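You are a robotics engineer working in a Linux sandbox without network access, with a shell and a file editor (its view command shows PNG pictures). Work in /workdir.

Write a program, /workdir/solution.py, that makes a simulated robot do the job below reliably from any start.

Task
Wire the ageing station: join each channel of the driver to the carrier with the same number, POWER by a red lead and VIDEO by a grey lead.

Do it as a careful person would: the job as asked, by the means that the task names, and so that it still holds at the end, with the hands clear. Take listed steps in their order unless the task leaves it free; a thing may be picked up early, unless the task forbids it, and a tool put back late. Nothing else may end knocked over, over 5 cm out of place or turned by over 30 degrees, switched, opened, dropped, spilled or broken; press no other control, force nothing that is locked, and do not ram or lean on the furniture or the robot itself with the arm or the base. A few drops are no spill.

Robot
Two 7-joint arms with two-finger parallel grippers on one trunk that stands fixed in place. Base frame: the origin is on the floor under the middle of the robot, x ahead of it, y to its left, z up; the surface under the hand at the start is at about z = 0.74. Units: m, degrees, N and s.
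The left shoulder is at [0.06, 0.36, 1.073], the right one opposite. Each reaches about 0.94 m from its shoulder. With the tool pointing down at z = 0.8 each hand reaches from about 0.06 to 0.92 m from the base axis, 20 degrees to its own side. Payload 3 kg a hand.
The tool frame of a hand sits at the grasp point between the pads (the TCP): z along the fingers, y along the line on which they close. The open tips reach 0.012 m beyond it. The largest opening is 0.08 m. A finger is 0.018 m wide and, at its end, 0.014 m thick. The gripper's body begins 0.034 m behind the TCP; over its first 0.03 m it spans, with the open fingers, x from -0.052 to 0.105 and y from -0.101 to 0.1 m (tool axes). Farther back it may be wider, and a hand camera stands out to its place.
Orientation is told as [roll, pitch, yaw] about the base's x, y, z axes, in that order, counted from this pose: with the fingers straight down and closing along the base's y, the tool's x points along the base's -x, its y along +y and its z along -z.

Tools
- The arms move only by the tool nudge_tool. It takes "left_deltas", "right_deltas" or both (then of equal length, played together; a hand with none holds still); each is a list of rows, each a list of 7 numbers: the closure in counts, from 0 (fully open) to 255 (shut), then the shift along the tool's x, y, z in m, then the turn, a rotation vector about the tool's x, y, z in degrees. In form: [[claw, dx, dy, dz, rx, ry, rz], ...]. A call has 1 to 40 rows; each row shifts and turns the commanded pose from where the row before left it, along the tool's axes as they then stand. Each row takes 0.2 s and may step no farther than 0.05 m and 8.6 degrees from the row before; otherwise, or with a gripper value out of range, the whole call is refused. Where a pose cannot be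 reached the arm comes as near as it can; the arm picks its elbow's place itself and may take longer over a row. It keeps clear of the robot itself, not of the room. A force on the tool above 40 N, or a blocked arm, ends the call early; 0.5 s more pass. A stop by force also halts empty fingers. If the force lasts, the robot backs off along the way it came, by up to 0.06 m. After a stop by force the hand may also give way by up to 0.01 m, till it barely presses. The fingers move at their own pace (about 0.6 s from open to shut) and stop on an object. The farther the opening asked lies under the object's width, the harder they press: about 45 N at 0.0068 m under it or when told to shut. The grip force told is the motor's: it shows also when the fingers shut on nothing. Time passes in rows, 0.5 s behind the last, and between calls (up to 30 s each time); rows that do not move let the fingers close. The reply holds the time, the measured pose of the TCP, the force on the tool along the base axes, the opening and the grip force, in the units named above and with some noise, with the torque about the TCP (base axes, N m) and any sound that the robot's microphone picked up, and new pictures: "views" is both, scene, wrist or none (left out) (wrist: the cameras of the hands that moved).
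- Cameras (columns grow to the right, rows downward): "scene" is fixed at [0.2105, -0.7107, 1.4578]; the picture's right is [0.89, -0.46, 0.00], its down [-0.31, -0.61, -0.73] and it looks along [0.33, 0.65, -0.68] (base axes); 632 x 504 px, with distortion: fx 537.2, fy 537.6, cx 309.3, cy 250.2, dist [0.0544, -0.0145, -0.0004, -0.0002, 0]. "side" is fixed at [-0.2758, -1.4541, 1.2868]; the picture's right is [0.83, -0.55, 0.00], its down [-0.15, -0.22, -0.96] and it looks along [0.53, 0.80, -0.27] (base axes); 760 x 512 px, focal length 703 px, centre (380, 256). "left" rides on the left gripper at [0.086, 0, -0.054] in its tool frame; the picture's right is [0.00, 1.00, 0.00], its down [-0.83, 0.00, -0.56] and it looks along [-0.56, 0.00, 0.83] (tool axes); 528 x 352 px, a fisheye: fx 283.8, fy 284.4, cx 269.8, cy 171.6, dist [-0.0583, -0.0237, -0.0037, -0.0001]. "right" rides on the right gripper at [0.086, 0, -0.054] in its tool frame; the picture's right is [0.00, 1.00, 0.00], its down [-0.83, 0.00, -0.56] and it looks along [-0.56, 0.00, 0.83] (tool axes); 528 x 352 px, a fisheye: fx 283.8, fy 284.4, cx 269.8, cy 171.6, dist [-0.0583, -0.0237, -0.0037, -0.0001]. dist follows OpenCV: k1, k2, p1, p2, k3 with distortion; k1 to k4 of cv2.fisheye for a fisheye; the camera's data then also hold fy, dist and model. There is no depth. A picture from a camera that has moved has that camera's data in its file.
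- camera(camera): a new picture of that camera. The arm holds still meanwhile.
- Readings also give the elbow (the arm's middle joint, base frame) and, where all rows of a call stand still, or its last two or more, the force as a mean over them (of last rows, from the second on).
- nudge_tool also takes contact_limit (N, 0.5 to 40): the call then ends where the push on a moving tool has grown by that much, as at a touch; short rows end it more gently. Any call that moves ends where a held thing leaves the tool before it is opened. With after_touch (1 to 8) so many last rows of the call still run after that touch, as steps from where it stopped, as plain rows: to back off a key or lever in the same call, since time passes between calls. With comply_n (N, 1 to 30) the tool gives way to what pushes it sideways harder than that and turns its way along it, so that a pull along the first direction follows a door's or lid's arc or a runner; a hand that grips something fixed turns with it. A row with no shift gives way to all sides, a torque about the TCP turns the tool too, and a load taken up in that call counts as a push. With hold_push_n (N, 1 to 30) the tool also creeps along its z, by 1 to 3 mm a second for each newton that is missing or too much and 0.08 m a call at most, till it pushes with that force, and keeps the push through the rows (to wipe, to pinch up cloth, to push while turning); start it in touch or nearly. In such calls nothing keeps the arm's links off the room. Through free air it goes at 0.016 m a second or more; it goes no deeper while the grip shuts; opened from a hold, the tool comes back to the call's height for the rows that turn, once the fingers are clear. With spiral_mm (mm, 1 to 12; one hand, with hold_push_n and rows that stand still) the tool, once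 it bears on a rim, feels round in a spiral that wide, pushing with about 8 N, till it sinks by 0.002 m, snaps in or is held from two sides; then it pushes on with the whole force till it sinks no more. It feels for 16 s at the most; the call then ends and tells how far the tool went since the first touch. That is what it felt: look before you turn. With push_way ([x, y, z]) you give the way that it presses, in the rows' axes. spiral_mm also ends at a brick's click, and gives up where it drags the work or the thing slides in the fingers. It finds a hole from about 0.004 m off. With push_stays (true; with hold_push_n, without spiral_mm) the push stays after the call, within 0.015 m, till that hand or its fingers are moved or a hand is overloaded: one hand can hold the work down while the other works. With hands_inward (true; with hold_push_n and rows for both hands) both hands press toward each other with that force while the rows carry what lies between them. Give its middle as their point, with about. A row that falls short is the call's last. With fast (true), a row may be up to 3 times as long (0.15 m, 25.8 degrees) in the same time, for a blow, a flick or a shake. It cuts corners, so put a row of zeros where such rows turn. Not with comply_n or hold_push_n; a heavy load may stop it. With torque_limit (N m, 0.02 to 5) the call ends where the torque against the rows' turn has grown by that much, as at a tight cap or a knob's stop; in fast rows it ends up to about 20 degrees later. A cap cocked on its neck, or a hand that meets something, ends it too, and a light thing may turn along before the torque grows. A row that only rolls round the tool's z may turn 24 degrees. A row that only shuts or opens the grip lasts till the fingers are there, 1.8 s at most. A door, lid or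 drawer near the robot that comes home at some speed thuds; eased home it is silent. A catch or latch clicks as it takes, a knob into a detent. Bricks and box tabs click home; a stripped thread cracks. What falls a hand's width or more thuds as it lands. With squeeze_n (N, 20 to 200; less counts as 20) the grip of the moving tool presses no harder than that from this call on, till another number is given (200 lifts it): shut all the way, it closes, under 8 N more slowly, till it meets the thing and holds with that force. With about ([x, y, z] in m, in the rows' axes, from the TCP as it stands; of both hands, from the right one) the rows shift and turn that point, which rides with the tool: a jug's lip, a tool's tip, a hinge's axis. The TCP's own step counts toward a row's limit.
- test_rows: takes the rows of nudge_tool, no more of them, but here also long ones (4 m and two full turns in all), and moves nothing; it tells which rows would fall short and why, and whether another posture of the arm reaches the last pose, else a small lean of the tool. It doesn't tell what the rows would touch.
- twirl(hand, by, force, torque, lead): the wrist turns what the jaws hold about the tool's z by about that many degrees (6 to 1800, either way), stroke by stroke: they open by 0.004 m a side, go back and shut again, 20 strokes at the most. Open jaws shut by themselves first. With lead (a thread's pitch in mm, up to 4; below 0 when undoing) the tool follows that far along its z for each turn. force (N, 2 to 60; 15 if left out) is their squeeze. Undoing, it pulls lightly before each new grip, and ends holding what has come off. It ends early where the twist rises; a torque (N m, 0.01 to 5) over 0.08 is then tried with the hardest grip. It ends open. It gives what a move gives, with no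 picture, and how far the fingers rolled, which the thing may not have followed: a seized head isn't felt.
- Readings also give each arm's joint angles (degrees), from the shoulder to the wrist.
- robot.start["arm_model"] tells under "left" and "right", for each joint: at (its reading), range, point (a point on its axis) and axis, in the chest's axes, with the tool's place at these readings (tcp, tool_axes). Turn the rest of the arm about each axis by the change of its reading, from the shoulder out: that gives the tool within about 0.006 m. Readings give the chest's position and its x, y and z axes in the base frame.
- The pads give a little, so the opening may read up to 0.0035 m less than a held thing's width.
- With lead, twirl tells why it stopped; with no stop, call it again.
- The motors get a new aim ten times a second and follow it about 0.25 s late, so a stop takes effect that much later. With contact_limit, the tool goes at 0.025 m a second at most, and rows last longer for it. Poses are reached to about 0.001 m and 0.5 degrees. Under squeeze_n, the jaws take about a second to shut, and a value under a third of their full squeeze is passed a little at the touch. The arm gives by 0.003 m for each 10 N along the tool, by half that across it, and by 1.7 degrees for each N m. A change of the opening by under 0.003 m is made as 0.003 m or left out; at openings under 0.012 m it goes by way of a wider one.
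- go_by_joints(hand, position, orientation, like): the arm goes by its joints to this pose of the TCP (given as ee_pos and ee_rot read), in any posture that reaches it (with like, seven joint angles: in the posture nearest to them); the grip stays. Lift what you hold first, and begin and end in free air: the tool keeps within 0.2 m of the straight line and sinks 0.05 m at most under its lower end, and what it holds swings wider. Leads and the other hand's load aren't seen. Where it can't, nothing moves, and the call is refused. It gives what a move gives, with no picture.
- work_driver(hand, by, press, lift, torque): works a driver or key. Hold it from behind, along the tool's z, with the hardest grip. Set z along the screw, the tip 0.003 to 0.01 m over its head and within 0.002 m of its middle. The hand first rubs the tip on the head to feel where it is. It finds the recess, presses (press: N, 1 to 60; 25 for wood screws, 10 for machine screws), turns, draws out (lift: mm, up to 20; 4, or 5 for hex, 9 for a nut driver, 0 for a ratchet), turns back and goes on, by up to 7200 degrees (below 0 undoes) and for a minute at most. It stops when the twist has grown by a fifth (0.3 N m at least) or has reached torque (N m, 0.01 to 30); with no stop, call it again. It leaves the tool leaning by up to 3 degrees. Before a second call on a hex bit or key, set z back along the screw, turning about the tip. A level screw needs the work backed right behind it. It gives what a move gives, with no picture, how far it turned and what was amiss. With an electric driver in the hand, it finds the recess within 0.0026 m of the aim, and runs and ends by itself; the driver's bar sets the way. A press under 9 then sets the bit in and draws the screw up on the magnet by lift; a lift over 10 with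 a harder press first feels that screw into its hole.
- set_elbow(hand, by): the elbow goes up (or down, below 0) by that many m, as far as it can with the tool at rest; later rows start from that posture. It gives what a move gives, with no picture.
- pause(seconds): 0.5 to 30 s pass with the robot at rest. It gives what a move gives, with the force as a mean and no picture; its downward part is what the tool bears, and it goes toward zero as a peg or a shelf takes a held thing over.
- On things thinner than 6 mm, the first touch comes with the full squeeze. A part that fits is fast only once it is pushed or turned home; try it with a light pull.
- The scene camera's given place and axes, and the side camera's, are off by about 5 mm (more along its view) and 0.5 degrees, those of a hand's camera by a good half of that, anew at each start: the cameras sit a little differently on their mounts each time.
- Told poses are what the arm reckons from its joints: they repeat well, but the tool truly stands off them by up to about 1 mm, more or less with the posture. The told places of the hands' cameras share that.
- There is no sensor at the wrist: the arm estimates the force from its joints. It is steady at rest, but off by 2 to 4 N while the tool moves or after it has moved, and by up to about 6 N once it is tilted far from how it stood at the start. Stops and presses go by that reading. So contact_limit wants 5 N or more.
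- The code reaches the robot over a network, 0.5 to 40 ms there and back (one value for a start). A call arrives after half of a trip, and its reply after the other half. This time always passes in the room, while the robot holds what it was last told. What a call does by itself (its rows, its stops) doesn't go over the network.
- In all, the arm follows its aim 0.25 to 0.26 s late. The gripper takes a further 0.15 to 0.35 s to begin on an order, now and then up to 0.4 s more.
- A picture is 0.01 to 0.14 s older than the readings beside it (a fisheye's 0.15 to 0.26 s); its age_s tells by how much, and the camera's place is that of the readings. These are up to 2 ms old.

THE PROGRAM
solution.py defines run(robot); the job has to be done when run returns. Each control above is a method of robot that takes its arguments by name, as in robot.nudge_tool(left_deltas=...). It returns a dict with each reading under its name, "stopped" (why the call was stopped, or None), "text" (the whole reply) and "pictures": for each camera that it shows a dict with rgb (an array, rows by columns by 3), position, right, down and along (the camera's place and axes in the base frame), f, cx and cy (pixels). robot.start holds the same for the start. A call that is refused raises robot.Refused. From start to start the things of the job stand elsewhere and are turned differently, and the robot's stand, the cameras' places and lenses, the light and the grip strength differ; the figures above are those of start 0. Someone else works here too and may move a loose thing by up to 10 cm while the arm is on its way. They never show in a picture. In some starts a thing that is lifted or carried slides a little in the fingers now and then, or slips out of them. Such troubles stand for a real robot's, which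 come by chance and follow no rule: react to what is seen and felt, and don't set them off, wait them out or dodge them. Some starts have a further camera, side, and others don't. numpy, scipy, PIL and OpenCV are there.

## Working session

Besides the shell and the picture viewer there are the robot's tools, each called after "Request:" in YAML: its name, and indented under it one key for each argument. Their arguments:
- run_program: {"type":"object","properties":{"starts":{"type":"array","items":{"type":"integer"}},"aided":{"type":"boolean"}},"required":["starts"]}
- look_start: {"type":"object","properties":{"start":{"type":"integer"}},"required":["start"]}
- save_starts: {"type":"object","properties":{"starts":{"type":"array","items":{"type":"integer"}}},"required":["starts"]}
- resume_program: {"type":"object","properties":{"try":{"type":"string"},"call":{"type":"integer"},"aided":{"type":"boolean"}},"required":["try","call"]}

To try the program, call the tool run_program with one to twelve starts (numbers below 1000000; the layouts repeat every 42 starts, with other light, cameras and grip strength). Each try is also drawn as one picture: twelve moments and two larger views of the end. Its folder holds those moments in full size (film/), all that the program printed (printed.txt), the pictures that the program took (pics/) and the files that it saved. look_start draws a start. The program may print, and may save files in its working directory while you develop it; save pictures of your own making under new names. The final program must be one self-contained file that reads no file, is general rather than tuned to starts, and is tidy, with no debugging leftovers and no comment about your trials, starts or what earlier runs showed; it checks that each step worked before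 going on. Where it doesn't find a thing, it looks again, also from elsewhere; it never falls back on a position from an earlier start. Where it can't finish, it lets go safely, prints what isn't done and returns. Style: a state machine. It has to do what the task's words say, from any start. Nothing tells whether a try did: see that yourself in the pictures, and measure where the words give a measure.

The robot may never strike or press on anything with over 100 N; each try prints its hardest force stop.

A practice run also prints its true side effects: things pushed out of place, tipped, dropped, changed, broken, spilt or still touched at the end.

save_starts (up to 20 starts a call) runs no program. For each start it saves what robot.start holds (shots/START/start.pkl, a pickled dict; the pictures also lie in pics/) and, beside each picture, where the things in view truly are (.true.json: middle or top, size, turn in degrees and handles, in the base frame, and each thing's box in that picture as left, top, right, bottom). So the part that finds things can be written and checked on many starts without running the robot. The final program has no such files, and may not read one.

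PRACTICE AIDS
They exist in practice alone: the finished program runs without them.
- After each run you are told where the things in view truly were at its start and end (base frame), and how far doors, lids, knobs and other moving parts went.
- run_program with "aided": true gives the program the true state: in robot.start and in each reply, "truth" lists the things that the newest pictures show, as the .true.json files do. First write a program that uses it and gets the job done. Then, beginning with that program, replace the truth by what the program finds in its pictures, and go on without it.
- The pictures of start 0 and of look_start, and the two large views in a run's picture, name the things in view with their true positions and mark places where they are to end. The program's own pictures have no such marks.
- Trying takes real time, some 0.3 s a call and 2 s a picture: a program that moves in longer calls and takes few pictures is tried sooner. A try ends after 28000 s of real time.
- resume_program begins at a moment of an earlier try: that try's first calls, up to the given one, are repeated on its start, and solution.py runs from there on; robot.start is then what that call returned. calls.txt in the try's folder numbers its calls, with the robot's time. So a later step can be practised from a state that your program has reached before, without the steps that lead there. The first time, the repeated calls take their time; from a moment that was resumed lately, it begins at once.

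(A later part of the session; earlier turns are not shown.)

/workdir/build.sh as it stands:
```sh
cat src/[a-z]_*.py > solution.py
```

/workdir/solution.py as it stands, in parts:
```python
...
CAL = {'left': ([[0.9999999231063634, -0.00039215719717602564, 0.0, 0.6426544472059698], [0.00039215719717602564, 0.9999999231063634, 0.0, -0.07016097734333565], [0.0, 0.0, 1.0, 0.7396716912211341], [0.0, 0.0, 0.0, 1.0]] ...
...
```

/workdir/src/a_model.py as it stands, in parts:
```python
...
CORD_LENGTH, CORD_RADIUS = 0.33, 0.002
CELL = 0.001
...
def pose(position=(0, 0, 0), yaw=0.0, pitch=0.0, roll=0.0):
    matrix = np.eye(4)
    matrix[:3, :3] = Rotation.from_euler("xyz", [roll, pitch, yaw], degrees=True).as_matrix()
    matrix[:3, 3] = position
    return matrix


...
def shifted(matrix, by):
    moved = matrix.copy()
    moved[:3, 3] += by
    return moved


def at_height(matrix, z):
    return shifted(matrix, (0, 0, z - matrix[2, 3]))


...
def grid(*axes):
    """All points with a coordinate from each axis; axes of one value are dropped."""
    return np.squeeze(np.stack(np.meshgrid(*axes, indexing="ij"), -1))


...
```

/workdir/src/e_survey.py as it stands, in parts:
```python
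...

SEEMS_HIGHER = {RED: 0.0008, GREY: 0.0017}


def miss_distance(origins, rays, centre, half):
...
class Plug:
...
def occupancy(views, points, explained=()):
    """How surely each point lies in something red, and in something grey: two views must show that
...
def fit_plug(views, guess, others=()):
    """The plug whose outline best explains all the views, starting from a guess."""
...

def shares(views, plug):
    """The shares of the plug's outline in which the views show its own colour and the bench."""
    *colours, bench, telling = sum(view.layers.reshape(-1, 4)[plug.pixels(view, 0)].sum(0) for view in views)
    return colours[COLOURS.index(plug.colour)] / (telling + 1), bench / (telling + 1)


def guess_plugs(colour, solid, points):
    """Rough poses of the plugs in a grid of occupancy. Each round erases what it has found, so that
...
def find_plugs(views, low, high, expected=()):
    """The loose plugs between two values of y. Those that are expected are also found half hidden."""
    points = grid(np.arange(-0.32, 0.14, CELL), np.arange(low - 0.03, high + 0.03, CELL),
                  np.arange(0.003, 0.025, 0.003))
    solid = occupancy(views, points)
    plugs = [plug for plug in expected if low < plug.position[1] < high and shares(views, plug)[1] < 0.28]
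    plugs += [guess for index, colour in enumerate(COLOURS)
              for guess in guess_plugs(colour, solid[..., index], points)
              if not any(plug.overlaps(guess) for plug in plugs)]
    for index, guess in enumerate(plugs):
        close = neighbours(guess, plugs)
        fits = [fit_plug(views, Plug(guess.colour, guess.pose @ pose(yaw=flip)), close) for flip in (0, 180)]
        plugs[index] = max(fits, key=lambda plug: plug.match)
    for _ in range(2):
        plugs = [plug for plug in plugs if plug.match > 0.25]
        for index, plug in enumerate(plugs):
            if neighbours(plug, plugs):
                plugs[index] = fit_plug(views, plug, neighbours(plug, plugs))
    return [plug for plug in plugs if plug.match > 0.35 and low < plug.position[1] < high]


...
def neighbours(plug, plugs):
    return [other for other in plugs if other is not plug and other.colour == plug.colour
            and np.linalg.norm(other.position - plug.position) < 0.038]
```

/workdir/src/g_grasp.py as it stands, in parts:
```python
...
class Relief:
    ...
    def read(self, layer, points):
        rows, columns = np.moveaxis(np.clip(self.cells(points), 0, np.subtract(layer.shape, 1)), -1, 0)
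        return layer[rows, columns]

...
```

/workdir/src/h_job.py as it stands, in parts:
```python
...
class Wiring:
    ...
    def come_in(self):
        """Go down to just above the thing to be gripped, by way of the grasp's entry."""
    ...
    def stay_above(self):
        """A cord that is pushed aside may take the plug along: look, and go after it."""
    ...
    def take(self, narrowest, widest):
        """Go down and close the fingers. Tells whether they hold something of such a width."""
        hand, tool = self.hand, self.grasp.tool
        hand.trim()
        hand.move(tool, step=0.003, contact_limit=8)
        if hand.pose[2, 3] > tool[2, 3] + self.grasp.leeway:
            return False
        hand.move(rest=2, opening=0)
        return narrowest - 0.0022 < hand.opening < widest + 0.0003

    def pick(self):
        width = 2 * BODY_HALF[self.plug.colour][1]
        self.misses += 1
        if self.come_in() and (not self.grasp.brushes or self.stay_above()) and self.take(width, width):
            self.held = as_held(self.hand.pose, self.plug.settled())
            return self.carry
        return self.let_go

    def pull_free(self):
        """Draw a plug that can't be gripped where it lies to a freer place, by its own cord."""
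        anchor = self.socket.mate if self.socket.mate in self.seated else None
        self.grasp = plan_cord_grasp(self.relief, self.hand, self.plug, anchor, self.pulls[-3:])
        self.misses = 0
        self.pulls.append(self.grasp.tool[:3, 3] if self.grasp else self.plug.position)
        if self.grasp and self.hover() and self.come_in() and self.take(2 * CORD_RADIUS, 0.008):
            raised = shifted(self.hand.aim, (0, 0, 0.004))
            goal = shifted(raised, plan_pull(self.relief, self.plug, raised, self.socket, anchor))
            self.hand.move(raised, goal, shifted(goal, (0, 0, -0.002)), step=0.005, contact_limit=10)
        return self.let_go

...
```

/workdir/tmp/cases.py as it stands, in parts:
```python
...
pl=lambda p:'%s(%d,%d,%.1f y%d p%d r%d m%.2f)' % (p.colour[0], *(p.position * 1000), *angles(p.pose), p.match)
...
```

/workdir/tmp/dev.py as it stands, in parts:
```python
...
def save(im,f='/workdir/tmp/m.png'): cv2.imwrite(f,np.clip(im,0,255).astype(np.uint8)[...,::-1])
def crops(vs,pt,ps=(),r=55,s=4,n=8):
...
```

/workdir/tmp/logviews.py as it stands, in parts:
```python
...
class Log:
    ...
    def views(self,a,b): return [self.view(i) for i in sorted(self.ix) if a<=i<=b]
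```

```bash
cd /workdir; python - <<'E'
def sub(f,a,b):
    s=open(f).read(); assert s.count(a)==1,(f,a,s.count(a)); open(f,'w').write(s.replace(a,b))
H='src/h_job.py'
sub(H,"return narrowest - 0.0022 < hand.opening < widest + 0.0003","return narrowest < hand.opening < widest")
sub(H,'''        if self.come_in() and (not self.grasp.brushes or self.stay_above()) and self.take(width, width):
''','''        in_place = self.come_in() and (not self.grasp.brushes or self.stay_above())
        if in_place and self.take(width - 0.0022, width + 0.0003):
''')
sub(H,"self.take(2 * CORD_RADIUS, 0.008)","self.take(0.001, 0.008)")
E
cat > tmp/t21.py <<'E'
exec(open('/workdir/tmp/cases.py').read())
L=Log('/workdir/runs/017_start0',globals())
rows=[]
for a,b in ((99,107),(108,138)):
    vs=L.views(a,b); y=-0.07
    points = grid(np.arange(-0.32, 0.14, CELL), np.arange(y-0.13, y+0.13, CELL), np.arange(0.003, 0.025, 0.003))
    solid=occupancy(vs,points); gs=guess_plugs(RED,solid[...,0],points)
    for g in gs:
        fs=[]
        for f in (0,180):
            for dy in (0,):
              for pitch,roll in ((0,0),(30,0),(-30,0),(0,45),(30,45),(-30,45)):
                t=time.time()
                p=fit_plug(vs,Plug(RED,at_height(g.pose,0.014)@pose(yaw=f+dy,pitch=pitch,roll=roll)),neighbours(g,gs))
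                p2=fit_plug(vs,p,neighbours(g,gs))
                print(f,pitch,roll,pl(p),pl(p2),round(time.time()-t,2)); fs.append(p2)
        p=max(fs,key=lambda p:p.match)
        rows.append(crops(vs,p.position,[p],r=45,s=4,n=4))
w=max(r.shape[1] for r in rows); save(np.vstack([np.pad(r,((0,0),(0,w-r.shape[1]),(0,0))) for r in rows]))
E
sed -i '1a import time' tmp/t21.py; python tmp/t21.py; cat tmp/dev.py | head -30
```

```text
0 0 0 r(-150,-142,13.7 y127 p1 r7 m-0.38) r(-150,-142,14.0 y126 p0 r11 m-0.39) 0.21
0 30 0 r(-151,-142,13.8 y130 p27 r0 m-0.43) r(-151,-141,13.4 y130 p25 r0 m-0.45) 0.19
0 -30 0 r(-150,-142,13.9 y127 p-22 r4 m-0.39) r(-149,-143,14.1 y124 p-7 r11 m-0.34) 0.2
0 0 45 r(-150,-142,13.9 y126 p-1 r46 m-0.38) r(-150,-142,13.8 y123 p0 r47 m-0.38) 0.23
0 30 45 r(-151,-142,14.8 y130 p25 r55 m-0.43) r(-151,-141,13.8 y131 p21 r68 m-0.42) 0.27
0 -30 45 r(-150,-143,13.6 y131 p-20 r49 m-0.39) r(-150,-143,13.3 y129 p-12 r50 m-0.37) 0.27
180 0 0 r(-149,-142,15.1 y-49 p9 r-9 m-0.27) r(-149,-142,15.3 y-50 p11 r-13 m-0.28) 0.16
180 30 0 r(-149,-143,14.9 y-50 p12 r-7 m-0.24) r(-149,-142,15.3 y-50 p11 r-12 m-0.28) 0.23
180 -30 0 r(-151,-142,13.8 y-49 p-29 r-2 m-0.25) r(-151,-142,13.9 y-49 p-28 r-4 m-0.26) 0.14
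180 0 45 r(-150,-142,14.5 y-49 p10 r42 m-0.28) r(-150,-142,14.6 y-50 p11 r42 m-0.29) 0.22
180 30 45 r(-150,-143,14.3 y-50 p13 r41 m-0.25) r(-150,-142,14.4 y-50 p12 r39 m-0.28) 0.2
180 -30 45 r(-150,-142,14.3 y-50 p-23 r38 m-0.26) r(-150,-141,14.9 y-54 p-11 r41 m-0.25) 0.25
0 0 0 r(-126,-72,14.7 y5 p27 r8 m0.45) r(-126,-72,14.7 y5 p40 r16 m0.61) 0.25
0 30 0 r(-126,-72,14.7 y5 p39 r14 m0.62) r(-126,-72,14.6 y5 p40 r18 m0.63) 0.2
0 -30 0 r(-127,-73,17.0 y3 p-35 r0 m-0.12) r(-127,-73,17.9 y10 p-35 r-4 m-0.11) 0.33
0 0 45 r(-126,-72,14.7 y3 p28 r44 m0.47) r(-126,-72,14.8 y4 p40 r42 m0.62) 0.25
0 30 45 r(-126,-72,14.7 y4 p39 r43 m0.63) r(-126,-72,14.6 y4 p40 r42 m0.64) 0.21
0 -30 45 r(-126,-73,14.3 y0 p-14 r40 m-0.08) r(-126,-73,14.7 y5 p8 r40 m0.02) 0.28
180 0 0 r(-129,-73,16.7 y-178 p-6 r-5 m0.18) r(-129,-73,16.9 y-178 p-8 r-7 m0.17) 0.25
180 30 0 r(-128,-73,16.9 y-179 p3 r-4 m0.17) r(-129,-73,16.9 y-178 p-6 r-6 m0.18) 0.3
180 -30 0 r(-129,-72,16.2 y-174 p-31 r-8 m0.27) r(-129,-72,16.2 y-174 p-32 r-9 m0.25) 0.18
180 0 45 r(-129,-73,17.3 y-179 p-16 r48 m0.20) r(-130,-73,17.3 y-176 p-30 r46 m0.26) 0.29
180 30 45 r(-128,-73,16.5 y-179 p-6 r51 m0.19) r(-129,-73,17.4 y-178 p-22 r49 m0.22) 0.24
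180 -30 45 r(-129,-72,16.8 y-177 p-34 r45 m0.29) r(-129,-72,16.9 y-177 p-34 r46 m0.28) 0.18
0 0 0 r(-147,-154,14.2 y66 p-7 r-15 m-0.08) r(-147,-153,14.3 y76 p-18 r-26 m0.04) 0.35
0 30 0 r(-148,-154,13.7 y61 p10 r-1 m-0.36) r(-147,-154,13.8 y65 p0 r-4 m-0.36) 0.52
0 -30 0 r(-147,-153,13.9 y72 p-28 r-19 m0.01) r(-147,-152,15.4 y77 p-23 r-33 m0.02) 0.51
0 0 45 r(-147,-153,14.2 y69 p-10 r52 m-0.00) r(-147,-153,15.2 y77 p-20 r52 m0.00) 0.41
0 30 45 r(-148,-154,13.6 y66 p8 r66 m-0.37) r(-147,-154,14.2 y76 p-15 r64 m0.06) 0.44
0 -30 45 r(-147,-152,15.1 y74 p-31 r50 m0.04) r(-147,-152,16.1 y77 p-26 r51 m0.02) 0.35
180 0 0 r(-148,-154,13.1 y-121 p16 r6 m-0.39) r(-148,-153,11.8 y-123 p24 r5 m-0.37) 0.44
180 30 0 r(-148,-154,11.8 y-117 p36 r10 m-0.35) r(-148,-154,11.4 y-110 p44 r22 m-0.14) 0.43
180 -30 0 r(-148,-155,13.6 y-121 p-22 r4 m-0.40) r(-148,-155,13.0 y-122 p-19 r4 m-0.40) 0.41
180 0 45 r(-148,-153,13.8 y-121 p16 r31 m-0.38) r(-148,-153,12.1 y-122 p27 r21 m-0.37) 0.5
180 30 45 r(-148,-154,12.1 y-113 p38 r37 m-0.33) r(-148,-153,12.2 y-103 p47 r46 m0.05) 0.35
180 -30 45 r(-148,-155,13.3 y-121 p-21 r23 m-0.41) r(-148,-155,13.4 y-122 p-19 r18 m-0.40) 0.43
0 0 0 r(-129,-73,16.2 y178 p-7 r-12 m0.15) r(-129,-73,16.5 y179 p-7 r-14 m0.14) 0.39
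0 30 0 r(-128,-73,16.0 y-179 p3 r-9 m0.17) r(-129,-73,16.7 y-179 p0 r-11 m0.14) 0.42
0 -30 0 r(-129,-72,15.3 y-176 p-32 r-14 m0.21) r(-129,-72,15.6 y-175 p-32 r-15 m0.20) 0.37
0 0 45 r(-128,-73,16.2 y176 p-8 r68 m0.16) r(-129,-73,16.4 y178 p-9 r72 m0.14) 0.43
0 30 45 r(-128,-73,15.6 y-179 p2 r72 m0.18) r(-128,-73,16.6 y-179 p0 r76 m0.14) 0.43
0 -30 45 r(-128,-72,15.7 y-178 p-36 r41 m0.24) r(-129,-72,16.0 y-177 p-37 r41 m0.23) 0.36
180 0 0 r(-125,-73,13.4 y-3 p19 r12 m0.05) r(-126,-72,14.0 y3 p35 r16 m0.51) 0.54
180 30 0 r(-126,-72,13.8 y3 p38 r24 m0.58) r(-126,-72,13.7 y3 p39 r28 m0.58) 0.34
180 -30 0 r(-126,-73,15.7 y-4 p-27 r12 m-0.10) r(-126,-73,15.7 y3 p-12 r16 m-0.02) 0.54
180 0 45 r(-125,-73,13.6 y-3 p17 r22 m0.05) r(-126,-72,13.8 y3 p36 r23 m0.52) 0.39
180 30 45 r(-126,-72,14.1 y3 p38 r48 m0.59) r(-126,-72,14.2 y3 p38 r48 m0.59) 0.28
180 -30 45 r(-126,-73,14.9 y-2 p-23 r22 m-0.07) r(-126,-73,14.8 y5 p-6 r19 m-0.00) 0.4
import sys,glob,pickle,time,json; sys.path.insert(0,'/workdir/tmp')
exec(''.join(open(f).read() for f in sorted(glob.glob('/workdir/src/[a-y]_*.py'))))
np.set_printoptions(precision=4,suppress=True,linewidth=200)
def load_views(start):
    out=[]
    for d in pickle.load(open('/workdir/tmp/views.pkl','rb'))[start]:
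        v=View.__new__(View); v.__dict__.update(d); v.rgb=v.rgb.astype(np.float32); v.__dict__.pop('warmth',None); out.append(v)
    return out
def draw_plug(im,view,plug,s=1,col=(255,255,0)):
    for c,h in plug.parts[::3]:
        P=view.project(apply(plug.pose,corners(np.subtract(c,h),np.add(c,h))))
        P=((P+0.5)*s-0.5)
        if P.min()<-100: continue
        for i in range(8):
            for b in (1,2,4):
                if not i&b: cv2.line(im,tuple((P[i]*16).astype(int)),tuple((P[i|b]*16).astype(int)),col,1,cv2.LINE_AA,4)
def save(im,f='/workdir/tmp/m.png'): cv2.imwrite(f,np.clip(im,0,255).astype(np.uint8)[...,::-1])
def crops(vs,pt,ps=(),r=55,s=4,n=8):
    out=[]
    for v in vs:
        c=v.project(np.array(pt,float))
        if not v.shows(np.array(pt,float)): continue
        a=cv2.resize(v.rgb*1.5,None,fx=s,fy=s,interpolation=cv2.INTER_CUBIC).clip(0,255).astype(np.uint8)
        for p in ps: draw_plug(a,v,p,s)
        a=np.pad(a,((r*s,r*s),(r*s,r*s),(0,0))); x,y=(c*s).astype(int)
        out.append((np.linalg.norm(v.position-pt),a[y:y+2*r*s,x:x+2*r*s]))
    return np.hstack([o[1] for o in sorted(out,key=lambda o:o[0])[:n]])
def topview(vs,y0=-0.5,y1=0.5,x0=-0.4,x1=0.1,cell=0.0006,z=0.003):
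    P=grid(np.arange(x1,x0,-cell),np.arange(y1,y0,-cell),[z]); T=0;W=1e-9
    for v in vs:
```

```bash
cd /workdir; python - <<'E'
def sub(f,a,b):
    s=open(f).read(); assert s.count(a)==1,(f,a,s.count(a)); open(f,'w').write(s.replace(a,b))
S='src/e_survey.py'
sub(S,'''        close = neighbours(guess, plugs)
        fits = [fit_plug(views, Plug(guess.colour, guess.pose @ pose(yaw=flip)), close) for flip in (0, 180)]
        plugs[index] = max(fits, key=lambda plug: plug.match)
''','''        plugs[index] = fit_any_way(views, guess, neighbours(guess, plugs))
''')
sub(S,'''def shares(views, plug):''','''def fit_any_way(views, guess, others):
    """The best fit either way round. If none is good, the plug may hang on its cord or lean on one."""
    fits = []
    for pitch, rise in ((0, 0), (30, 0.004), (-30, 0.004)):
        starts = [shifted(guess.pose @ pose(yaw=flip, pitch=pitch), (0, 0, rise)) for flip in (0, 180)]
        fits += [fit_plug(views, Plug(guess.colour, start), others) for start in starts]
        if max(fit.match for fit in fits) > GOOD_MATCH:
            break
    return max(fits, key=lambda fit: fit.match)


def shares(views, plug):''')
sub(S,"if plug.match > 0.35 and low","if plug.match > GOOD_MATCH and low")
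sub(S,"SEEMS_HIGHER = {RED: 0.0008, GREY: 0.0017}\n","SEEMS_HIGHER = {RED: 0.0008, GREY: 0.0017}\nGOOD_MATCH = 0.35\n")
E
cat > tmp/t22.py <<'E'
exec(open('/workdir/tmp/cases.py').read())
L=Log('/workdir/runs/017_start0',globals())
for a,b in ((99,107),(108,138)):
    vs=L.views(a,b); y=-0.07; t=time.time()
    print([pl(p) for p in find_plugs(vs,y-0.2,y+0.2)],time.time()-t)
E
python tmp/t22.py; cat tmp/t14.py
```

```text
['r(-126,-72,14.6 y5 p39 r13 m0.63)'] 4.333957672119141
['r(-126,-72,13.8 y3 p38 r24 m0.58)'] 7.101123571395874
exec(open('/workdir/tmp/cases.py').read())
sk=lambda s:('D' if s.on_driver else 'C') + str(s.channel + 1) + s.colour[0]
for run in sys.argv[1:]:
    L=Log('/workdir/runs/'+run,globals()); loose=[]; seated=set(); far=[]
    for l in L.notes:
        m=re.match(r'(\d+)-(\d+) t\d+ cpu\d+ (\w+): (.*)',l)
        if not m: continue
        a,b,name,t=int(m[1]),int(m[2]),m[3],m[4]
        if name in('choose','approach') and parse_plugs(t): target=parse_plugs(t)[0]
        if name=='choose' and '->' in t: sock=S(t.split()[-1])
        if name=='release': seated.add(sock); loose=[p for p in loose if not p.is_among([target],0.01)]
        if name=='overview':
            vs=L.views(a,b); g={s:gap_at(vs,s) for s in SOCKETS}; ms={s:fit_plug(sorted(vs,key=lambda v:abs(v.position[1]-s.y))[:5],Plug.seated_in(s)).match for s in SOCKETS}
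            print(run,a,'sockets ok',{s for s in g if g[s] is not None}==seated,'gaps',np.round(sorted(1e3*g[s] for s in seated if g[s] is not None),1),'match in %.2f out %.2f'%(min([ms[s] for s in seated]+[9]),max([ms[s] for s in SOCKETS if s not in seated]+[-9])))
        if name=='survey' or (name=='overview' and not loose):
            vs=L.views(a,b); y=target.position[1] if name=='survey' else 0; lo,hi=(y-0.2,y+0.2) if name=='survey' else (-0.5,0.5)
            old=loose; loose=track_plugs(vs,lo,hi,loose,seated)
            far+=[shares(vs,p)[1] for p in old if p in loose]
            if len(loose)+len(seated)!=16: print(run,a,len(loose),len(seated),'lost',[pl(p)+' b%.2f o%.2f'%shares(vs,p)[::-1] for p in old if not p.is_among(loose,0.02)],'window %.0f'%(y*1e3))
    print(run,'far bench shares',np.sort(far)[-6:].round(2))
```

```bash
cd /workdir; sh build.sh; grep -c "^CAL = " solution.py; python -c "import solution"; mkdir -p tmp/src_018; cp src/* tmp/src_018/
```

```text
0
```

Request:
run_program:
  starts: [42,45,67,78,80,81,52,76,66,60,75,82]

```text
start 42: the program ran to its end; ended at 1615 s after 831 calls; force stops 0; side effects: none; picture: runs/018_start42/film.png
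truly, at the start (base frame, m): red lead middle [0.506, 0.325, 0.743]; red plug middle [0.612, 0.319, 0.746], turned -106.0 degrees; red plug middle [0.599, 0.275, 0.746], turned -106.0 degrees; red lead middle [0.413, 0.1, 0.743]; red plug middle [0.517, 0.081, 0.746], turned -113.0 degrees; red plug middle [0.499, 0.039, 0.746], turned -113.0 degrees; red lead middle [0.445, -0.173, 0.743]; red plug middle [0.528, -0.106, 0.746], turned -64.0 degrees; red plug middle [0.548, -0.148, 0.746], turned -63.0 degrees; red lead middle [0.438, -0.372, 0.744]; red plug middle [0.523, -0.303, 0.746], turned -58.0 degrees; red plug middle [0.533, -0.342, 0.746], turned -59.0 degrees; grey lead middle [0.489, 0.156, 0.743]; grey plug middle [0.596, 0.171, 0.746], turned -95.0 degrees; grey plug middle [0.593, 0.125, 0.746], turned -95.0 degrees; grey lead middle [0.485, -0.056, 0.743]
truly, at the end (base frame, m): red lead middle [0.535, 0.061, 0.761]; red plug middle [0.629, 0.144, 0.776], turned -89.0 degrees; red plug middle [0.629, -0.025, 0.776], turned -91.0 degrees; red lead middle [0.559, 0.128, 0.772]; red plug middle [0.628, 0.253, 0.776], turned -87.0 degrees; red plug middle [0.629, 0.035, 0.775], turned -90.0 degrees; red lead middle [0.536, -0.154, 0.757]; red plug middle [0.629, -0.084, 0.776], turned -92.0 degrees; red plug middle [0.628, -0.24, 0.776], turned -90.0 degrees; red lead middle [0.54, -0.247, 0.762]; red plug middle [0.628, -0.145, 0.776], turned -91.0 degrees; red plug middle [0.629, -0.35, 0.776], turned -91.0 degrees; grey lead middle [0.543, 0.112, 0.76]; grey plug middle [0.63, 0.21, 0.776], turned -91.0 degrees; grey plug middle [0.63, 0.006, 0.776], turned -92.0 degrees; grey lead middle [0.533, 0.02, 0.76]
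seated 16 {'overview': 2, 'pick': 19, 'carry': 16, 'pull_free': 6, 'let_go': 9, 'feel': 1}

start 45: the program ran to its end; ended at 1623 s after 809 calls; force stops 0; side effects: none; picture: runs/018_start45/film.png
truly, at the start (base frame, m): red lead middle [0.6, 0.155, 0.743]; red plug middle [0.678, 0.228, 0.746], turned -59.0 degrees; red plug middle [0.7, 0.187, 0.746], turned -59.0 degrees; red lead middle [0.569, 0.022, 0.743]; red plug middle [0.672, -0.002, 0.746], turned -117.0 degrees; red plug middle [0.652, -0.043, 0.746], turned -116.0 degrees; red lead middle [0.56, -0.252, 0.743]; red plug middle [0.655, -0.205, 0.746], turned -76.0 degrees; red plug middle [0.666, -0.249, 0.746], turned -76.0 degrees; red lead middle [0.562, -0.424, 0.743]; red plug middle [0.665, -0.397, 0.746], turned -88.0 degrees; red plug middle [0.666, -0.443, 0.746], turned -88.0 degrees; grey lead middle [0.524, 0.09, 0.744]; grey plug middle [0.63, 0.074, 0.746], turned -108.0 degrees; grey plug middle [0.622, 0.057, 0.746], turned -97.0 degrees; grey lead middle [0.567, -0.079, 0.743]
truly, at the end (base frame, m): red lead middle [0.643, 0.045, 0.765]; red plug middle [0.729, 0.154, 0.776], turned -90.0 degrees; red plug middle [0.729, -0.065, 0.776], turned -91.0 degrees; red lead middle [0.635, -0.043, 0.76]; red plug middle [0.729, 0.044, 0.776], turned -89.0 degrees; red plug middle [0.728, -0.126, 0.776], turned -88.0 degrees; red lead middle [0.633, -0.264, 0.759]; red plug middle [0.729, -0.185, 0.776], turned -90.0 degrees; red plug middle [0.729, -0.34, 0.776], turned -90.0 degrees; red lead middle [0.641, -0.346, 0.762]; red plug middle [0.728, -0.245, 0.776], turned -91.0 degrees; red plug middle [0.729, -0.45, 0.776], turned -90.0 degrees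; grey lead middle [0.64, 0.007, 0.762]; grey plug middle [0.73, 0.11, 0.776], turned -90.0 degrees; grey plug middle [0.73, -0.095, 0.776], turned -89.0 degrees; grey lead middle [0.633, -0.076, 0.759]
seated 16 {'overview': 3, 'pull_free': 3, 'let_go': 4, 'pick': 17, 'carry': 16, 'feel': 1}

start 67: the program did not end by itself; ended at 99 s after 81 calls; force stops 0; side effects: none; picture: runs/018_start67/film.png
truly, at the start (base frame, m): red lead middle [0.745, 0.332, 0.743]; red plug middle [0.848, 0.356, 0.746], turned -89.0 degrees; red plug middle [0.849, 0.31, 0.746], turned -89.0 degrees; red lead middle [0.58, 0.126, 0.743]; red plug middle [0.684, 0.109, 0.746], turned -110.0 degrees; red plug middle [0.667, 0.066, 0.746], turned -108.0 degrees; red lead middle [0.644, -0.156, 0.744]; red plug middle [0.739, -0.109, 0.746], turned -79.0 degrees; red plug middle [0.747, -0.155, 0.746], turned -79.0 degrees; red lead middle [0.584, -0.368, 0.743]; red plug middle [0.666, -0.301, 0.746], turned -63.0 degrees; red plug middle [0.687, -0.342, 0.746], turned -63.0 degrees; grey lead middle [0.575, 0.156, 0.745]; grey plug middle [0.676, 0.2, 0.746], turned -77.0 degrees; grey plug middle [0.681, 0.153, 0.746], turned -78.0 degrees; grey lead middle [0.592, -0.066, 0.743]
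truly, at the end (base frame, m): red lead middle [0.745, 0.332, 0.743]; red plug middle [0.848, 0.356, 0.746], turned -89.0 degrees; red plug middle [0.849, 0.31, 0.746], turned -89.0 degrees; red lead middle [0.58, 0.126, 0.743]; red plug middle [0.684, 0.109, 0.746], turned -110.0 degrees; red plug middle [0.667, 0.066, 0.746], turned -108.0 degrees; red lead middle [0.644, -0.156, 0.744]; red plug middle [0.739, -0.109, 0.746], turned -79.0 degrees; red plug middle [0.747, -0.155, 0.746], turned -79.0 degrees; red lead middle [0.584, -0.368, 0.743]; red plug middle [0.666, -0.301, 0.746], turned -63.0 degrees; red plug middle [0.687, -0.342, 0.746], turned -63.0 degrees; grey lead middle [0.575, 0.156, 0.745]; grey plug middle [0.676, 0.2, 0.746], turned -77.0 degrees; grey plug middle [0.681, 0.153, 0.746], turned -78.0 degrees; grey lead middle [0.592, -0.066, 0.743]

start 78: the program ran to its end; ended at 1478 s after 741 calls; force stops 0; side effects: none; picture: runs/018_start78/film.png
truly, at the start (base frame, m): red lead middle [0.567, 0.353, 0.743]; red plug middle [0.66, 0.404, 0.746], turned -74.0 degrees; red plug middle [0.673, 0.36, 0.746], turned -74.0 degrees; red lead middle [0.452, 0.058, 0.742]; red plug middle [0.556, 0.08, 0.747], turned -91.0 degrees; red plug middle [0.555, 0.034, 0.746], turned -91.0 degrees; red lead middle [0.588, -0.024, 0.743]; red plug middle [0.69, 0.008, 0.746], turned -84.0 degrees; red plug middle [0.692, -0.037, 0.746], turned -90.0 degrees; red lead middle [0.526, -0.23, 0.744]; red plug middle [0.618, -0.175, 0.746], turned -73.0 degrees; red plug middle [0.631, -0.223, 0.746], turned -71.0 degrees; grey lead middle [0.506, 0.281, 0.743]; grey plug middle [0.613, 0.277, 0.746], turned -104.0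 degrees; grey plug middle [0.602, 0.233, 0.746], turned -104.0 degrees; grey lead middle [0.56, 0.08, 0.749]
truly, at the end (base frame, m): red lead middle [0.642, 0.243, 0.772]; red plug middle [0.729, 0.354, 0.777], turned -90.0 degrees; red plug middle [0.729, 0.135, 0.776], turned -90.0 degrees; red lead middle [0.635, 0.158, 0.762]; red plug middle [0.729, 0.244, 0.776], turned -89.0 degrees; red plug middle [0.729, 0.074, 0.776], turned -89.0 degrees; red lead middle [0.633, -0.061, 0.759]; red plug middle [0.728, 0.015, 0.776], turned -90.0 degrees; red plug middle [0.728, -0.14, 0.775], turned -92.0 degrees; red lead middle [0.641, -0.156, 0.763]; red plug middle [0.729, -0.046, 0.776], turned -89.0 degrees; red plug middle [0.729, -0.25, 0.776], turned -90.0 degrees; grey lead middle [0.639, 0.207, 0.767]; grey plug middle [0.73, 0.31, 0.776], turned -90.0 degrees; grey plug middle [0.73, 0.105, 0.776], turned -89.0 degrees; grey lead middle [0.634, 0.13, 0.763]
seated 16 {'overview': 2, 'pick': 17, 'carry': 17, 'pull_free': 2, 'let_go': 3, 'feel': 1}

start 80: the program ran to its end; ended at 1833 s after 933 calls; force stops 0; side effects: none; picture: runs/018_start80/film.png
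truly, at the start (base frame, m): red lead middle [0.572, 0.373, 0.743]; red plug middle [0.673, 0.34, 0.746], turned -121.0 degrees; red plug middle [0.649, 0.301, 0.746], turned -121.0 degrees; red lead middle [0.486, 0.093, 0.743]; red plug middle [0.588, 0.12, 0.746], turned -88.0 degrees; red plug middle [0.59, 0.074, 0.746], turned -88.0 degrees; red lead middle [0.525, -0.076, 0.743]; red plug middle [0.629, -0.054, 0.746], turned -91.0 degrees; red plug middle [0.628, -0.101, 0.746], turned -91.0 degrees; red lead middle [0.473, -0.176, 0.743]; red plug middle [0.578, -0.164, 0.746], turned -96.0 degrees; red plug middle [0.573, -0.21, 0.746], turned -96.0 degrees; grey lead middle [0.573, 0.184, 0.743]; grey plug middle [0.672, 0.226, 0.746], turned -79.0 degrees; grey plug middle [0.681, 0.181, 0.746], turned -79.0 degrees; grey lead middle [0.542, -0.007, 0.743]
truly, at the end (base frame, m): red lead middle [0.634, 0.11, 0.762]; red plug middle [0.729, 0.194, 0.776], turned -90.0 degrees; red plug middle [0.729, 0.025, 0.776], turned -90.0 degrees; red lead middle [0.633, -0.114, 0.76]; red plug middle [0.729, -0.036, 0.776], turned -88.0 degrees; red plug middle [0.729, -0.19, 0.776], turned -90.0 degrees; red lead middle [0.649, 0.185, 0.76]; red plug middle [0.729, 0.304, 0.776], turned -90.0 degrees; red plug middle [0.728, 0.085, 0.775], turned -91.0 degrees; red lead middle [0.641, -0.192, 0.76]; red plug middle [0.728, -0.094, 0.776], turned -92.0 degrees; red plug middle [0.729, -0.3, 0.776], turned -91.0 degrees; grey lead middle [0.643, 0.163, 0.759]; grey plug middle [0.73, 0.26, 0.776], turned -89.0 degrees; grey plug middle [0.73, 0.055, 0.776], turned -92.0 degrees; grey lead middle [0.633, 0.072, 0.759]
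seated 16 {'overview': 6, 'pick': 17, 'carry': 16, 'let_go': 4, 'pull_free': 3, 'feel': 1}

start 81: the program ran to its end; ended at 1557 s after 796 calls; force stops 0; side effects: none; picture: runs/018_start81/film.png
truly, at the start (base frame, m): red lead middle [0.385, 0.144, 0.74]; red plug middle [0.487, 0.171, 0.746], turned -88.0 degrees; red plug middle [0.489, 0.125, 0.746], turned -88.0 degrees; red lead middle [0.451, 0.038, 0.743]; red plug middle [0.557, 0.03, 0.746], turned -107.0 degrees; red plug middle [0.544, -0.014, 0.746], turned -107.0 degrees; red lead middle [0.464, -0.15, 0.743]; red plug middle [0.57, -0.142, 0.746], turned -98.0 degrees; red plug middle [0.563, -0.188, 0.746], turned -98.0 degrees; red lead middle [0.44, -0.296, 0.744]; red plug middle [0.544, -0.316, 0.746], turned -112.0 degrees; red plug middle [0.526, -0.358, 0.746], turned -113.0 degrees; grey lead middle [0.546, 0.047, 0.744]; grey plug middle [0.651, 0.064, 0.746], turned -93.0 degrees; grey plug middle [0.649, 0.018, 0.746], turned -93.0 degrees; grey lead middle [0.486, -0.067, 0.743]
truly, at the end (base frame, m): red lead middle [0.584, 0.009, 0.762]; red plug middle [0.679, 0.094, 0.776], turned -90.0 degrees; red plug middle [0.679, -0.075, 0.776], turned -91.0 degrees; red lead middle [0.594, 0.095, 0.761]; red plug middle [0.679, 0.204, 0.776], turned -89.0 degrees; red plug middle [0.679, -0.015, 0.776], turned -91.0 degrees; red lead middle [0.584, -0.208, 0.762]; red plug middle [0.678, -0.136, 0.776], turned -87.0 degrees; red plug middle [0.679, -0.29, 0.776], turned -91.0 degrees; red lead middle [0.59, -0.3, 0.762]; red plug middle [0.678, -0.196, 0.776], turned -87.0 degrees; red plug middle [0.679, -0.4, 0.776], turned -90.0 degrees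; grey lead middle [0.593, 0.059, 0.758]; grey plug middle [0.68, 0.16, 0.776], turned -89.0 degrees; grey plug middle [0.68, -0.044, 0.776], turned -92.0 degrees; grey lead middle [0.583, -0.029, 0.76]
seated 16 {'overview': 2, 'pick': 17, 'carry': 16, 'pull_free': 3, 'let_go': 4, 'feel': 2}

start 52: the program ran to its end; ended at 1321 s after 703 calls; force stops 0; side effects: none; picture: runs/018_start52/film.png
truly, at the start (base frame, m): red lead middle [0.442, 0.307, 0.743]; red plug middle [0.543, 0.274, 0.746], turned -121.0 degrees; red plug middle [0.519, 0.234, 0.746], turned -121.0 degrees; red lead middle [0.493, 0.098, 0.743]; red plug middle [0.598, 0.113, 0.746], turned -95.0 degrees; red plug middle [0.594, 0.067, 0.746], turned -95.0 degrees; red lead middle [0.494, -0.141, 0.743]; red plug middle [0.584, -0.085, 0.746], turned -71.0 degrees; red plug middle [0.599, -0.129, 0.746], turned -71.0 degrees; red lead middle [0.439, -0.322, 0.743]; red plug middle [0.543, -0.297, 0.746], turned -89.0 degrees; red plug middle [0.543, -0.343, 0.746], turned -89.0 degrees; grey lead middle [0.539, 0.213, 0.743]; grey plug middle [0.644, 0.244, 0.746], turned -111.0 degrees; grey plug middle [0.628, 0.202, 0.746], turned -111.0 degrees; grey lead middle [0.531, -0.009, 0.743]
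truly, at the end (base frame, m): red lead middle [0.593, 0.144, 0.765]; red plug middle [0.679, 0.254, 0.776], turned -90.0 degrees; red plug middle [0.679, 0.035, 0.776], turned -90.0 degrees; red lead middle [0.585, 0.059, 0.759]; red plug middle [0.679, 0.144, 0.776], turned -90.0 degrees; red plug middle [0.678, -0.026, 0.776], turned -88.0 degrees; red lead middle [0.583, -0.164, 0.76]; red plug middle [0.678, -0.086, 0.776], turned -87.0 degrees; red plug middle [0.679, -0.24, 0.776], turned -90.0 degrees; red lead middle [0.59, -0.246, 0.763]; red plug middle [0.679, -0.145, 0.776], turned -91.0 degrees; red plug middle [0.679, -0.35, 0.776], turned -91.0 degrees; grey lead middle [0.595, 0.098, 0.763]; grey plug middle [0.68, 0.21, 0.776], turned -90.0 degrees; grey plug middle [0.68, 0.005, 0.776], turned -90.0 degrees; grey lead middle [0.583, 0.023, 0.76]
seated 16 {'overview': 2, 'pick': 16, 'carry': 16, 'pull_free': 1, 'let_go': 1}

start 76: the program did not end by itself; ended at 89 s after 78 calls; force stops 0; side effects: none; picture: runs/018_start76/film.png
truly, at the start (base frame, m): red lead middle [0.532, 0.18, 0.743]; red plug middle [0.635, 0.207, 0.746], turned -87.0 degrees; red plug middle [0.637, 0.161, 0.746], turned -87.0 degrees; red lead middle [0.59, 0.032, 0.743]; red plug middle [0.696, 0.045, 0.746], turned -96.0 degrees; red plug middle [0.691, -0.001, 0.746], turned -96.0 degrees; red lead middle [0.627, -0.203, 0.743]; red plug middle [0.725, -0.162, 0.746], turned -80.0 degrees; red plug middle [0.734, -0.208, 0.746], turned -80.0 degrees; red lead middle [0.574, -0.372, 0.743]; red plug middle [0.678, -0.349, 0.746], turned -90.0 degrees; red plug middle [0.678, -0.395, 0.746], turned -90.0 degrees; grey lead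 middle [0.633, 0.142, 0.743]; grey plug middle [0.737, 0.176, 0.746], turned -105.0 degrees; grey plug middle [0.726, 0.132, 0.746], turned -105.0 degrees; grey lead middle [0.58, -0.148, 0.743]
truly, at the end (base frame, m): red lead middle [0.532, 0.18, 0.743]; red plug middle [0.635, 0.207, 0.746], turned -87.0 degrees; red plug middle [0.637, 0.161, 0.746], turned -87.0 degrees; red lead middle [0.59, 0.032, 0.743]; red plug middle [0.696, 0.045, 0.746], turned -96.0 degrees; red plug middle [0.691, -0.001, 0.746], turned -96.0 degrees; red lead middle [0.627, -0.203, 0.743]; red plug middle [0.725, -0.162, 0.746], turned -80.0 degrees; red plug middle [0.734, -0.208, 0.746], turned -80.0 degrees; red lead middle [0.574, -0.372, 0.743]; red plug middle [0.678, -0.349, 0.746], turned -90.0 degrees; red plug middle [0.678, -0.395, 0.746], turned -90.0 degrees; grey lead middle [0.633, 0.142, 0.743]; grey plug middle [0.737, 0.176, 0.746], turned -105.0 degrees; grey plug middle [0.726, 0.132, 0.746], turned -105.0 degrees; grey lead middle [0.58, -0.148, 0.743]

start 66: the program ran to its end; ended at 1251 s after 682 calls; force stops 0; side effects: none; picture: runs/018_start66/film.png
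truly, at the start (base frame, m): red lead middle [0.53, 0.345, 0.743]; red plug middle [0.635, 0.357, 0.746], turned -96.0 degrees; red plug middle [0.63, 0.311, 0.746], turned -96.0 degrees; red lead middle [0.471, 0.163, 0.743]; red plug middle [0.574, 0.138, 0.746], turned -116.0 degrees; red plug middle [0.553, 0.096, 0.746], turned -116.0 degrees; red lead middle [0.533, -0.053, 0.743]; red plug middle [0.639, -0.045, 0.746], turned -98.0 degrees; red plug middle [0.632, -0.09, 0.746], turned -98.0 degrees; red lead middle [0.491, -0.301, 0.748]; red plug middle [0.575, -0.238, 0.746], turned -66.0 degrees; red plug middle [0.594, -0.28, 0.746], turned -66.0 degrees; grey lead middle [0.417, 0.224, 0.744]; grey plug middle [0.525, 0.235, 0.746], turned -95.0 degrees; grey plug middle [0.519, 0.195, 0.746], turned -97.0 degrees; grey lead middle [0.459, 0.032, 0.743]
truly, at the end (base frame, m): red lead middle [0.593, 0.194, 0.764]; red plug middle [0.679, 0.304, 0.776], turned -90.0 degrees; red plug middle [0.679, 0.085, 0.776], turned -90.0 degrees; red lead middle [0.585, 0.109, 0.759]; red plug middle [0.679, 0.194, 0.776], turned -89.0 degrees; red plug middle [0.679, 0.025, 0.776], turned -89.0 degrees; red lead middle [0.583, -0.111, 0.759]; red plug middle [0.678, -0.034, 0.776], turned -92.0 degrees; red plug middle [0.679, -0.19, 0.776], turned -91.0 degrees; red lead middle [0.593, -0.209, 0.761]; red plug middle [0.678, -0.096, 0.776], turned -88.0 degrees; red plug middle [0.679, -0.3, 0.776], turned -90.0 degrees; grey lead middle [0.59, 0.157, 0.763]; grey plug middle [0.68, 0.26, 0.776], turned -90.0 degrees; grey plug middle [0.68, 0.055, 0.776], turned -90.0 degrees; grey lead middle [0.583, 0.074, 0.76]
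seated 16 {'overview': 2, 'pick': 16, 'carry': 16}

start 60: the program ran to its end; ended at 1597 s after 790 calls; force stops 0; side effects: none; picture: runs/018_start60/film.png
truly, at the start (base frame, m): red lead middle [0.63, 0.248, 0.743]; red plug middle [0.717, 0.309, 0.746], turned -68.0 degrees; red plug middle [0.734, 0.266, 0.746], turned -68.0 degrees; red lead middle [0.462, 0.023, 0.743]; red plug middle [0.565, 0.048, 0.746], turned -89.0 degrees; red plug middle [0.566, 0.002, 0.746], turned -89.0 degrees; red lead middle [0.477, -0.164, 0.743]; red plug middle [0.583, -0.156, 0.746], turned -99.0 degrees; red plug middle [0.576, -0.202, 0.746], turned -99.0 degrees; red lead middle [0.471, -0.386, 0.743]; red plug middle [0.571, -0.352, 0.746], turned -84.0 degrees; red plug middle [0.576, -0.398, 0.746], turned -84.0 degrees; grey lead middle [0.471, 0.091, 0.743]; grey plug middle [0.563, 0.147, 0.746], turned -71.0 degrees; grey plug middle [0.578, 0.104, 0.746], turned -71.0 degrees; grey lead middle [0.547, -0.035, 0.743]
truly, at the end (base frame, m): red lead middle [0.601, 0.078, 0.756]; red plug middle [0.679, 0.217, 0.746], turned -35.0 degrees; red plug middle [0.678, -0.015, 0.777], turned -91.0 degrees; red lead middle [0.586, -0.001, 0.76]; red plug middle [0.679, 0.094, 0.776], turned -89.0 degrees; red plug middle [0.678, -0.076, 0.776], turned -88.0 degrees; red lead middle [0.583, -0.213, 0.76]; red plug middle [0.679, -0.135, 0.776], turned -90.0 degrees; red plug middle [0.679, -0.29, 0.776], turned -90.0 degrees; red lead middle [0.592, -0.307, 0.76]; red plug middle [0.678, -0.196, 0.776], turned -89.0 degrees; red plug middle [0.679, -0.4, 0.776], turned -90.0 degrees; grey lead middle [0.591, 0.055, 0.762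]; grey plug middle [0.68, 0.16, 0.776], turned -89.0 degrees; grey plug middle [0.68, -0.046, 0.776], turned -88.0 degrees; grey lead middle [0.585, -0.023, 0.759]
Not done: there is no plug in carrier 1 POWER.
Not done: there is no plug in driver channel 3 VIDEO.
Not done: there is no plug in carrier 3 VIDEO.
seated 13 {'overview': 1, 'pick': 13, 'carry': 13, 'feel': 1, 'pull_free': 17, 'let_go': 17}

start 75: the program did not end by itself; ended at 87 s after 81 calls; force stops 0; side effects: none; picture: runs/018_start75/film.png
truly, at the start (base frame, m): red lead middle [0.518, 0.389, 0.743]; red plug middle [0.622, 0.368, 0.746], turned -114.0 degrees; red plug middle [0.604, 0.326, 0.746], turned -114.0 degrees; red lead middle [0.419, 0.11, 0.744]; red plug middle [0.525, 0.13, 0.746], turned -91.0 degrees; red plug middle [0.52, 0.083, 0.746], turned -89.0 degrees; red lead middle [0.456, -0.113, 0.743]; red plug middle [0.538, -0.045, 0.746], turned -63.0 degrees; red plug middle [0.559, -0.086, 0.746], turned -63.0 degrees; red lead middle [0.361, -0.209, 0.742]; red plug middle [0.465, -0.207, 0.746], turned -104.0 degrees; red plug middle [0.458, -0.256, 0.746], turned -104.0 degrees; grey lead middle [0.429, 0.142, 0.743]; grey plug middle [0.502, 0.221, 0.746], turned -55.0 degrees; grey plug middle [0.529, 0.183, 0.746], turned -55.0 degrees; grey lead middle [0.492, 0.044, 0.743]
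truly, at the end (base frame, m): red lead middle [0.518, 0.389, 0.743]; red plug middle [0.622, 0.368, 0.746], turned -114.0 degrees; red plug middle [0.604, 0.326, 0.746], turned -114.0 degrees; red lead middle [0.419, 0.11, 0.744]; red plug middle [0.525, 0.13, 0.746], turned -91.0 degrees; red plug middle [0.52, 0.083, 0.746], turned -89.0 degrees; red lead middle [0.456, -0.113, 0.743]; red plug middle [0.538, -0.045, 0.746], turned -63.0 degrees; red plug middle [0.559, -0.086, 0.746], turned -63.0 degrees; red lead middle [0.361, -0.209, 0.742]; red plug middle [0.465, -0.207, 0.746], turned -104.0 degrees; red plug middle [0.458, -0.256, 0.746], turned -104.0 degrees; grey lead middle [0.429, 0.142, 0.743]; grey plug middle [0.502, 0.221, 0.746], turned -55.0 degrees; grey plug middle [0.529, 0.183, 0.746], turned -55.0 degrees; grey lead middle [0.492, 0.044, 0.743]

start 82: the program ran to its end; ended at 1371 s after 717 calls; force stops 0; side effects: none; picture: runs/018_start82/film.png
truly, at the start (base frame, m): red lead middle [0.573, 0.238, 0.744]; red plug middle [0.672, 0.278, 0.746], turned -81.0 degrees; red plug middle [0.679, 0.231, 0.746], turned -81.0 degrees; red lead middle [0.61, 0.072, 0.743]; red plug middle [0.709, 0.11, 0.746], turned -82.0 degrees; red plug middle [0.715, 0.065, 0.746], turned -82.0 degrees; red lead middle [0.642, -0.099, 0.743]; red plug middle [0.748, -0.1, 0.746], turned -103.0 degrees; red plug middle [0.738, -0.145, 0.746], turned -103.0 degrees; red lead middle [0.524, -0.268, 0.743]; red plug middle [0.63, -0.28, 0.746], turned -109.0 degrees; red plug middle [0.614, -0.324, 0.746], turned -109.0 degrees; grey lead middle [0.638, 0.203, 0.743]; grey plug middle [0.746, 0.21, 0.746], turned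 -96.0 degrees; grey plug middle [0.738, 0.165, 0.746], turned -99.0 degrees; grey lead middle [0.62, 0.002, 0.743]
truly, at the end (base frame, m): red lead middle [0.693, 0.139, 0.766]; red plug middle [0.779, 0.254, 0.776], turned -89.0 degrees; red plug middle [0.778, 0.035, 0.776], turned -92.0 degrees; red lead middle [0.685, 0.056, 0.758]; red plug middle [0.779, 0.144, 0.776], turned -89.0 degrees; red plug middle [0.778, -0.026, 0.776], turned -88.0 degrees; red lead middle [0.683, -0.161, 0.759]; red plug middle [0.778, -0.085, 0.776], turned -91.0 degrees; red plug middle [0.779, -0.24, 0.776], turned -91.0 degrees; red lead middle [0.69, -0.247, 0.763]; red plug middle [0.779, -0.145, 0.776], turned -91.0 degrees; red plug middle [0.779, -0.35, 0.776], turned -91.0 degrees; grey lead middle [0.693, 0.113, 0.763]; grey plug middle [0.78, 0.21, 0.776], turned -90.0 degrees; grey plug middle [0.78, 0.005, 0.776], turned -90.0 degrees; grey lead middle [0.683, 0.021, 0.76]
seated 16 {'overview': 2, 'pick': 16, 'carry': 16, 'pull_free': 2, 'let_go': 2}
```

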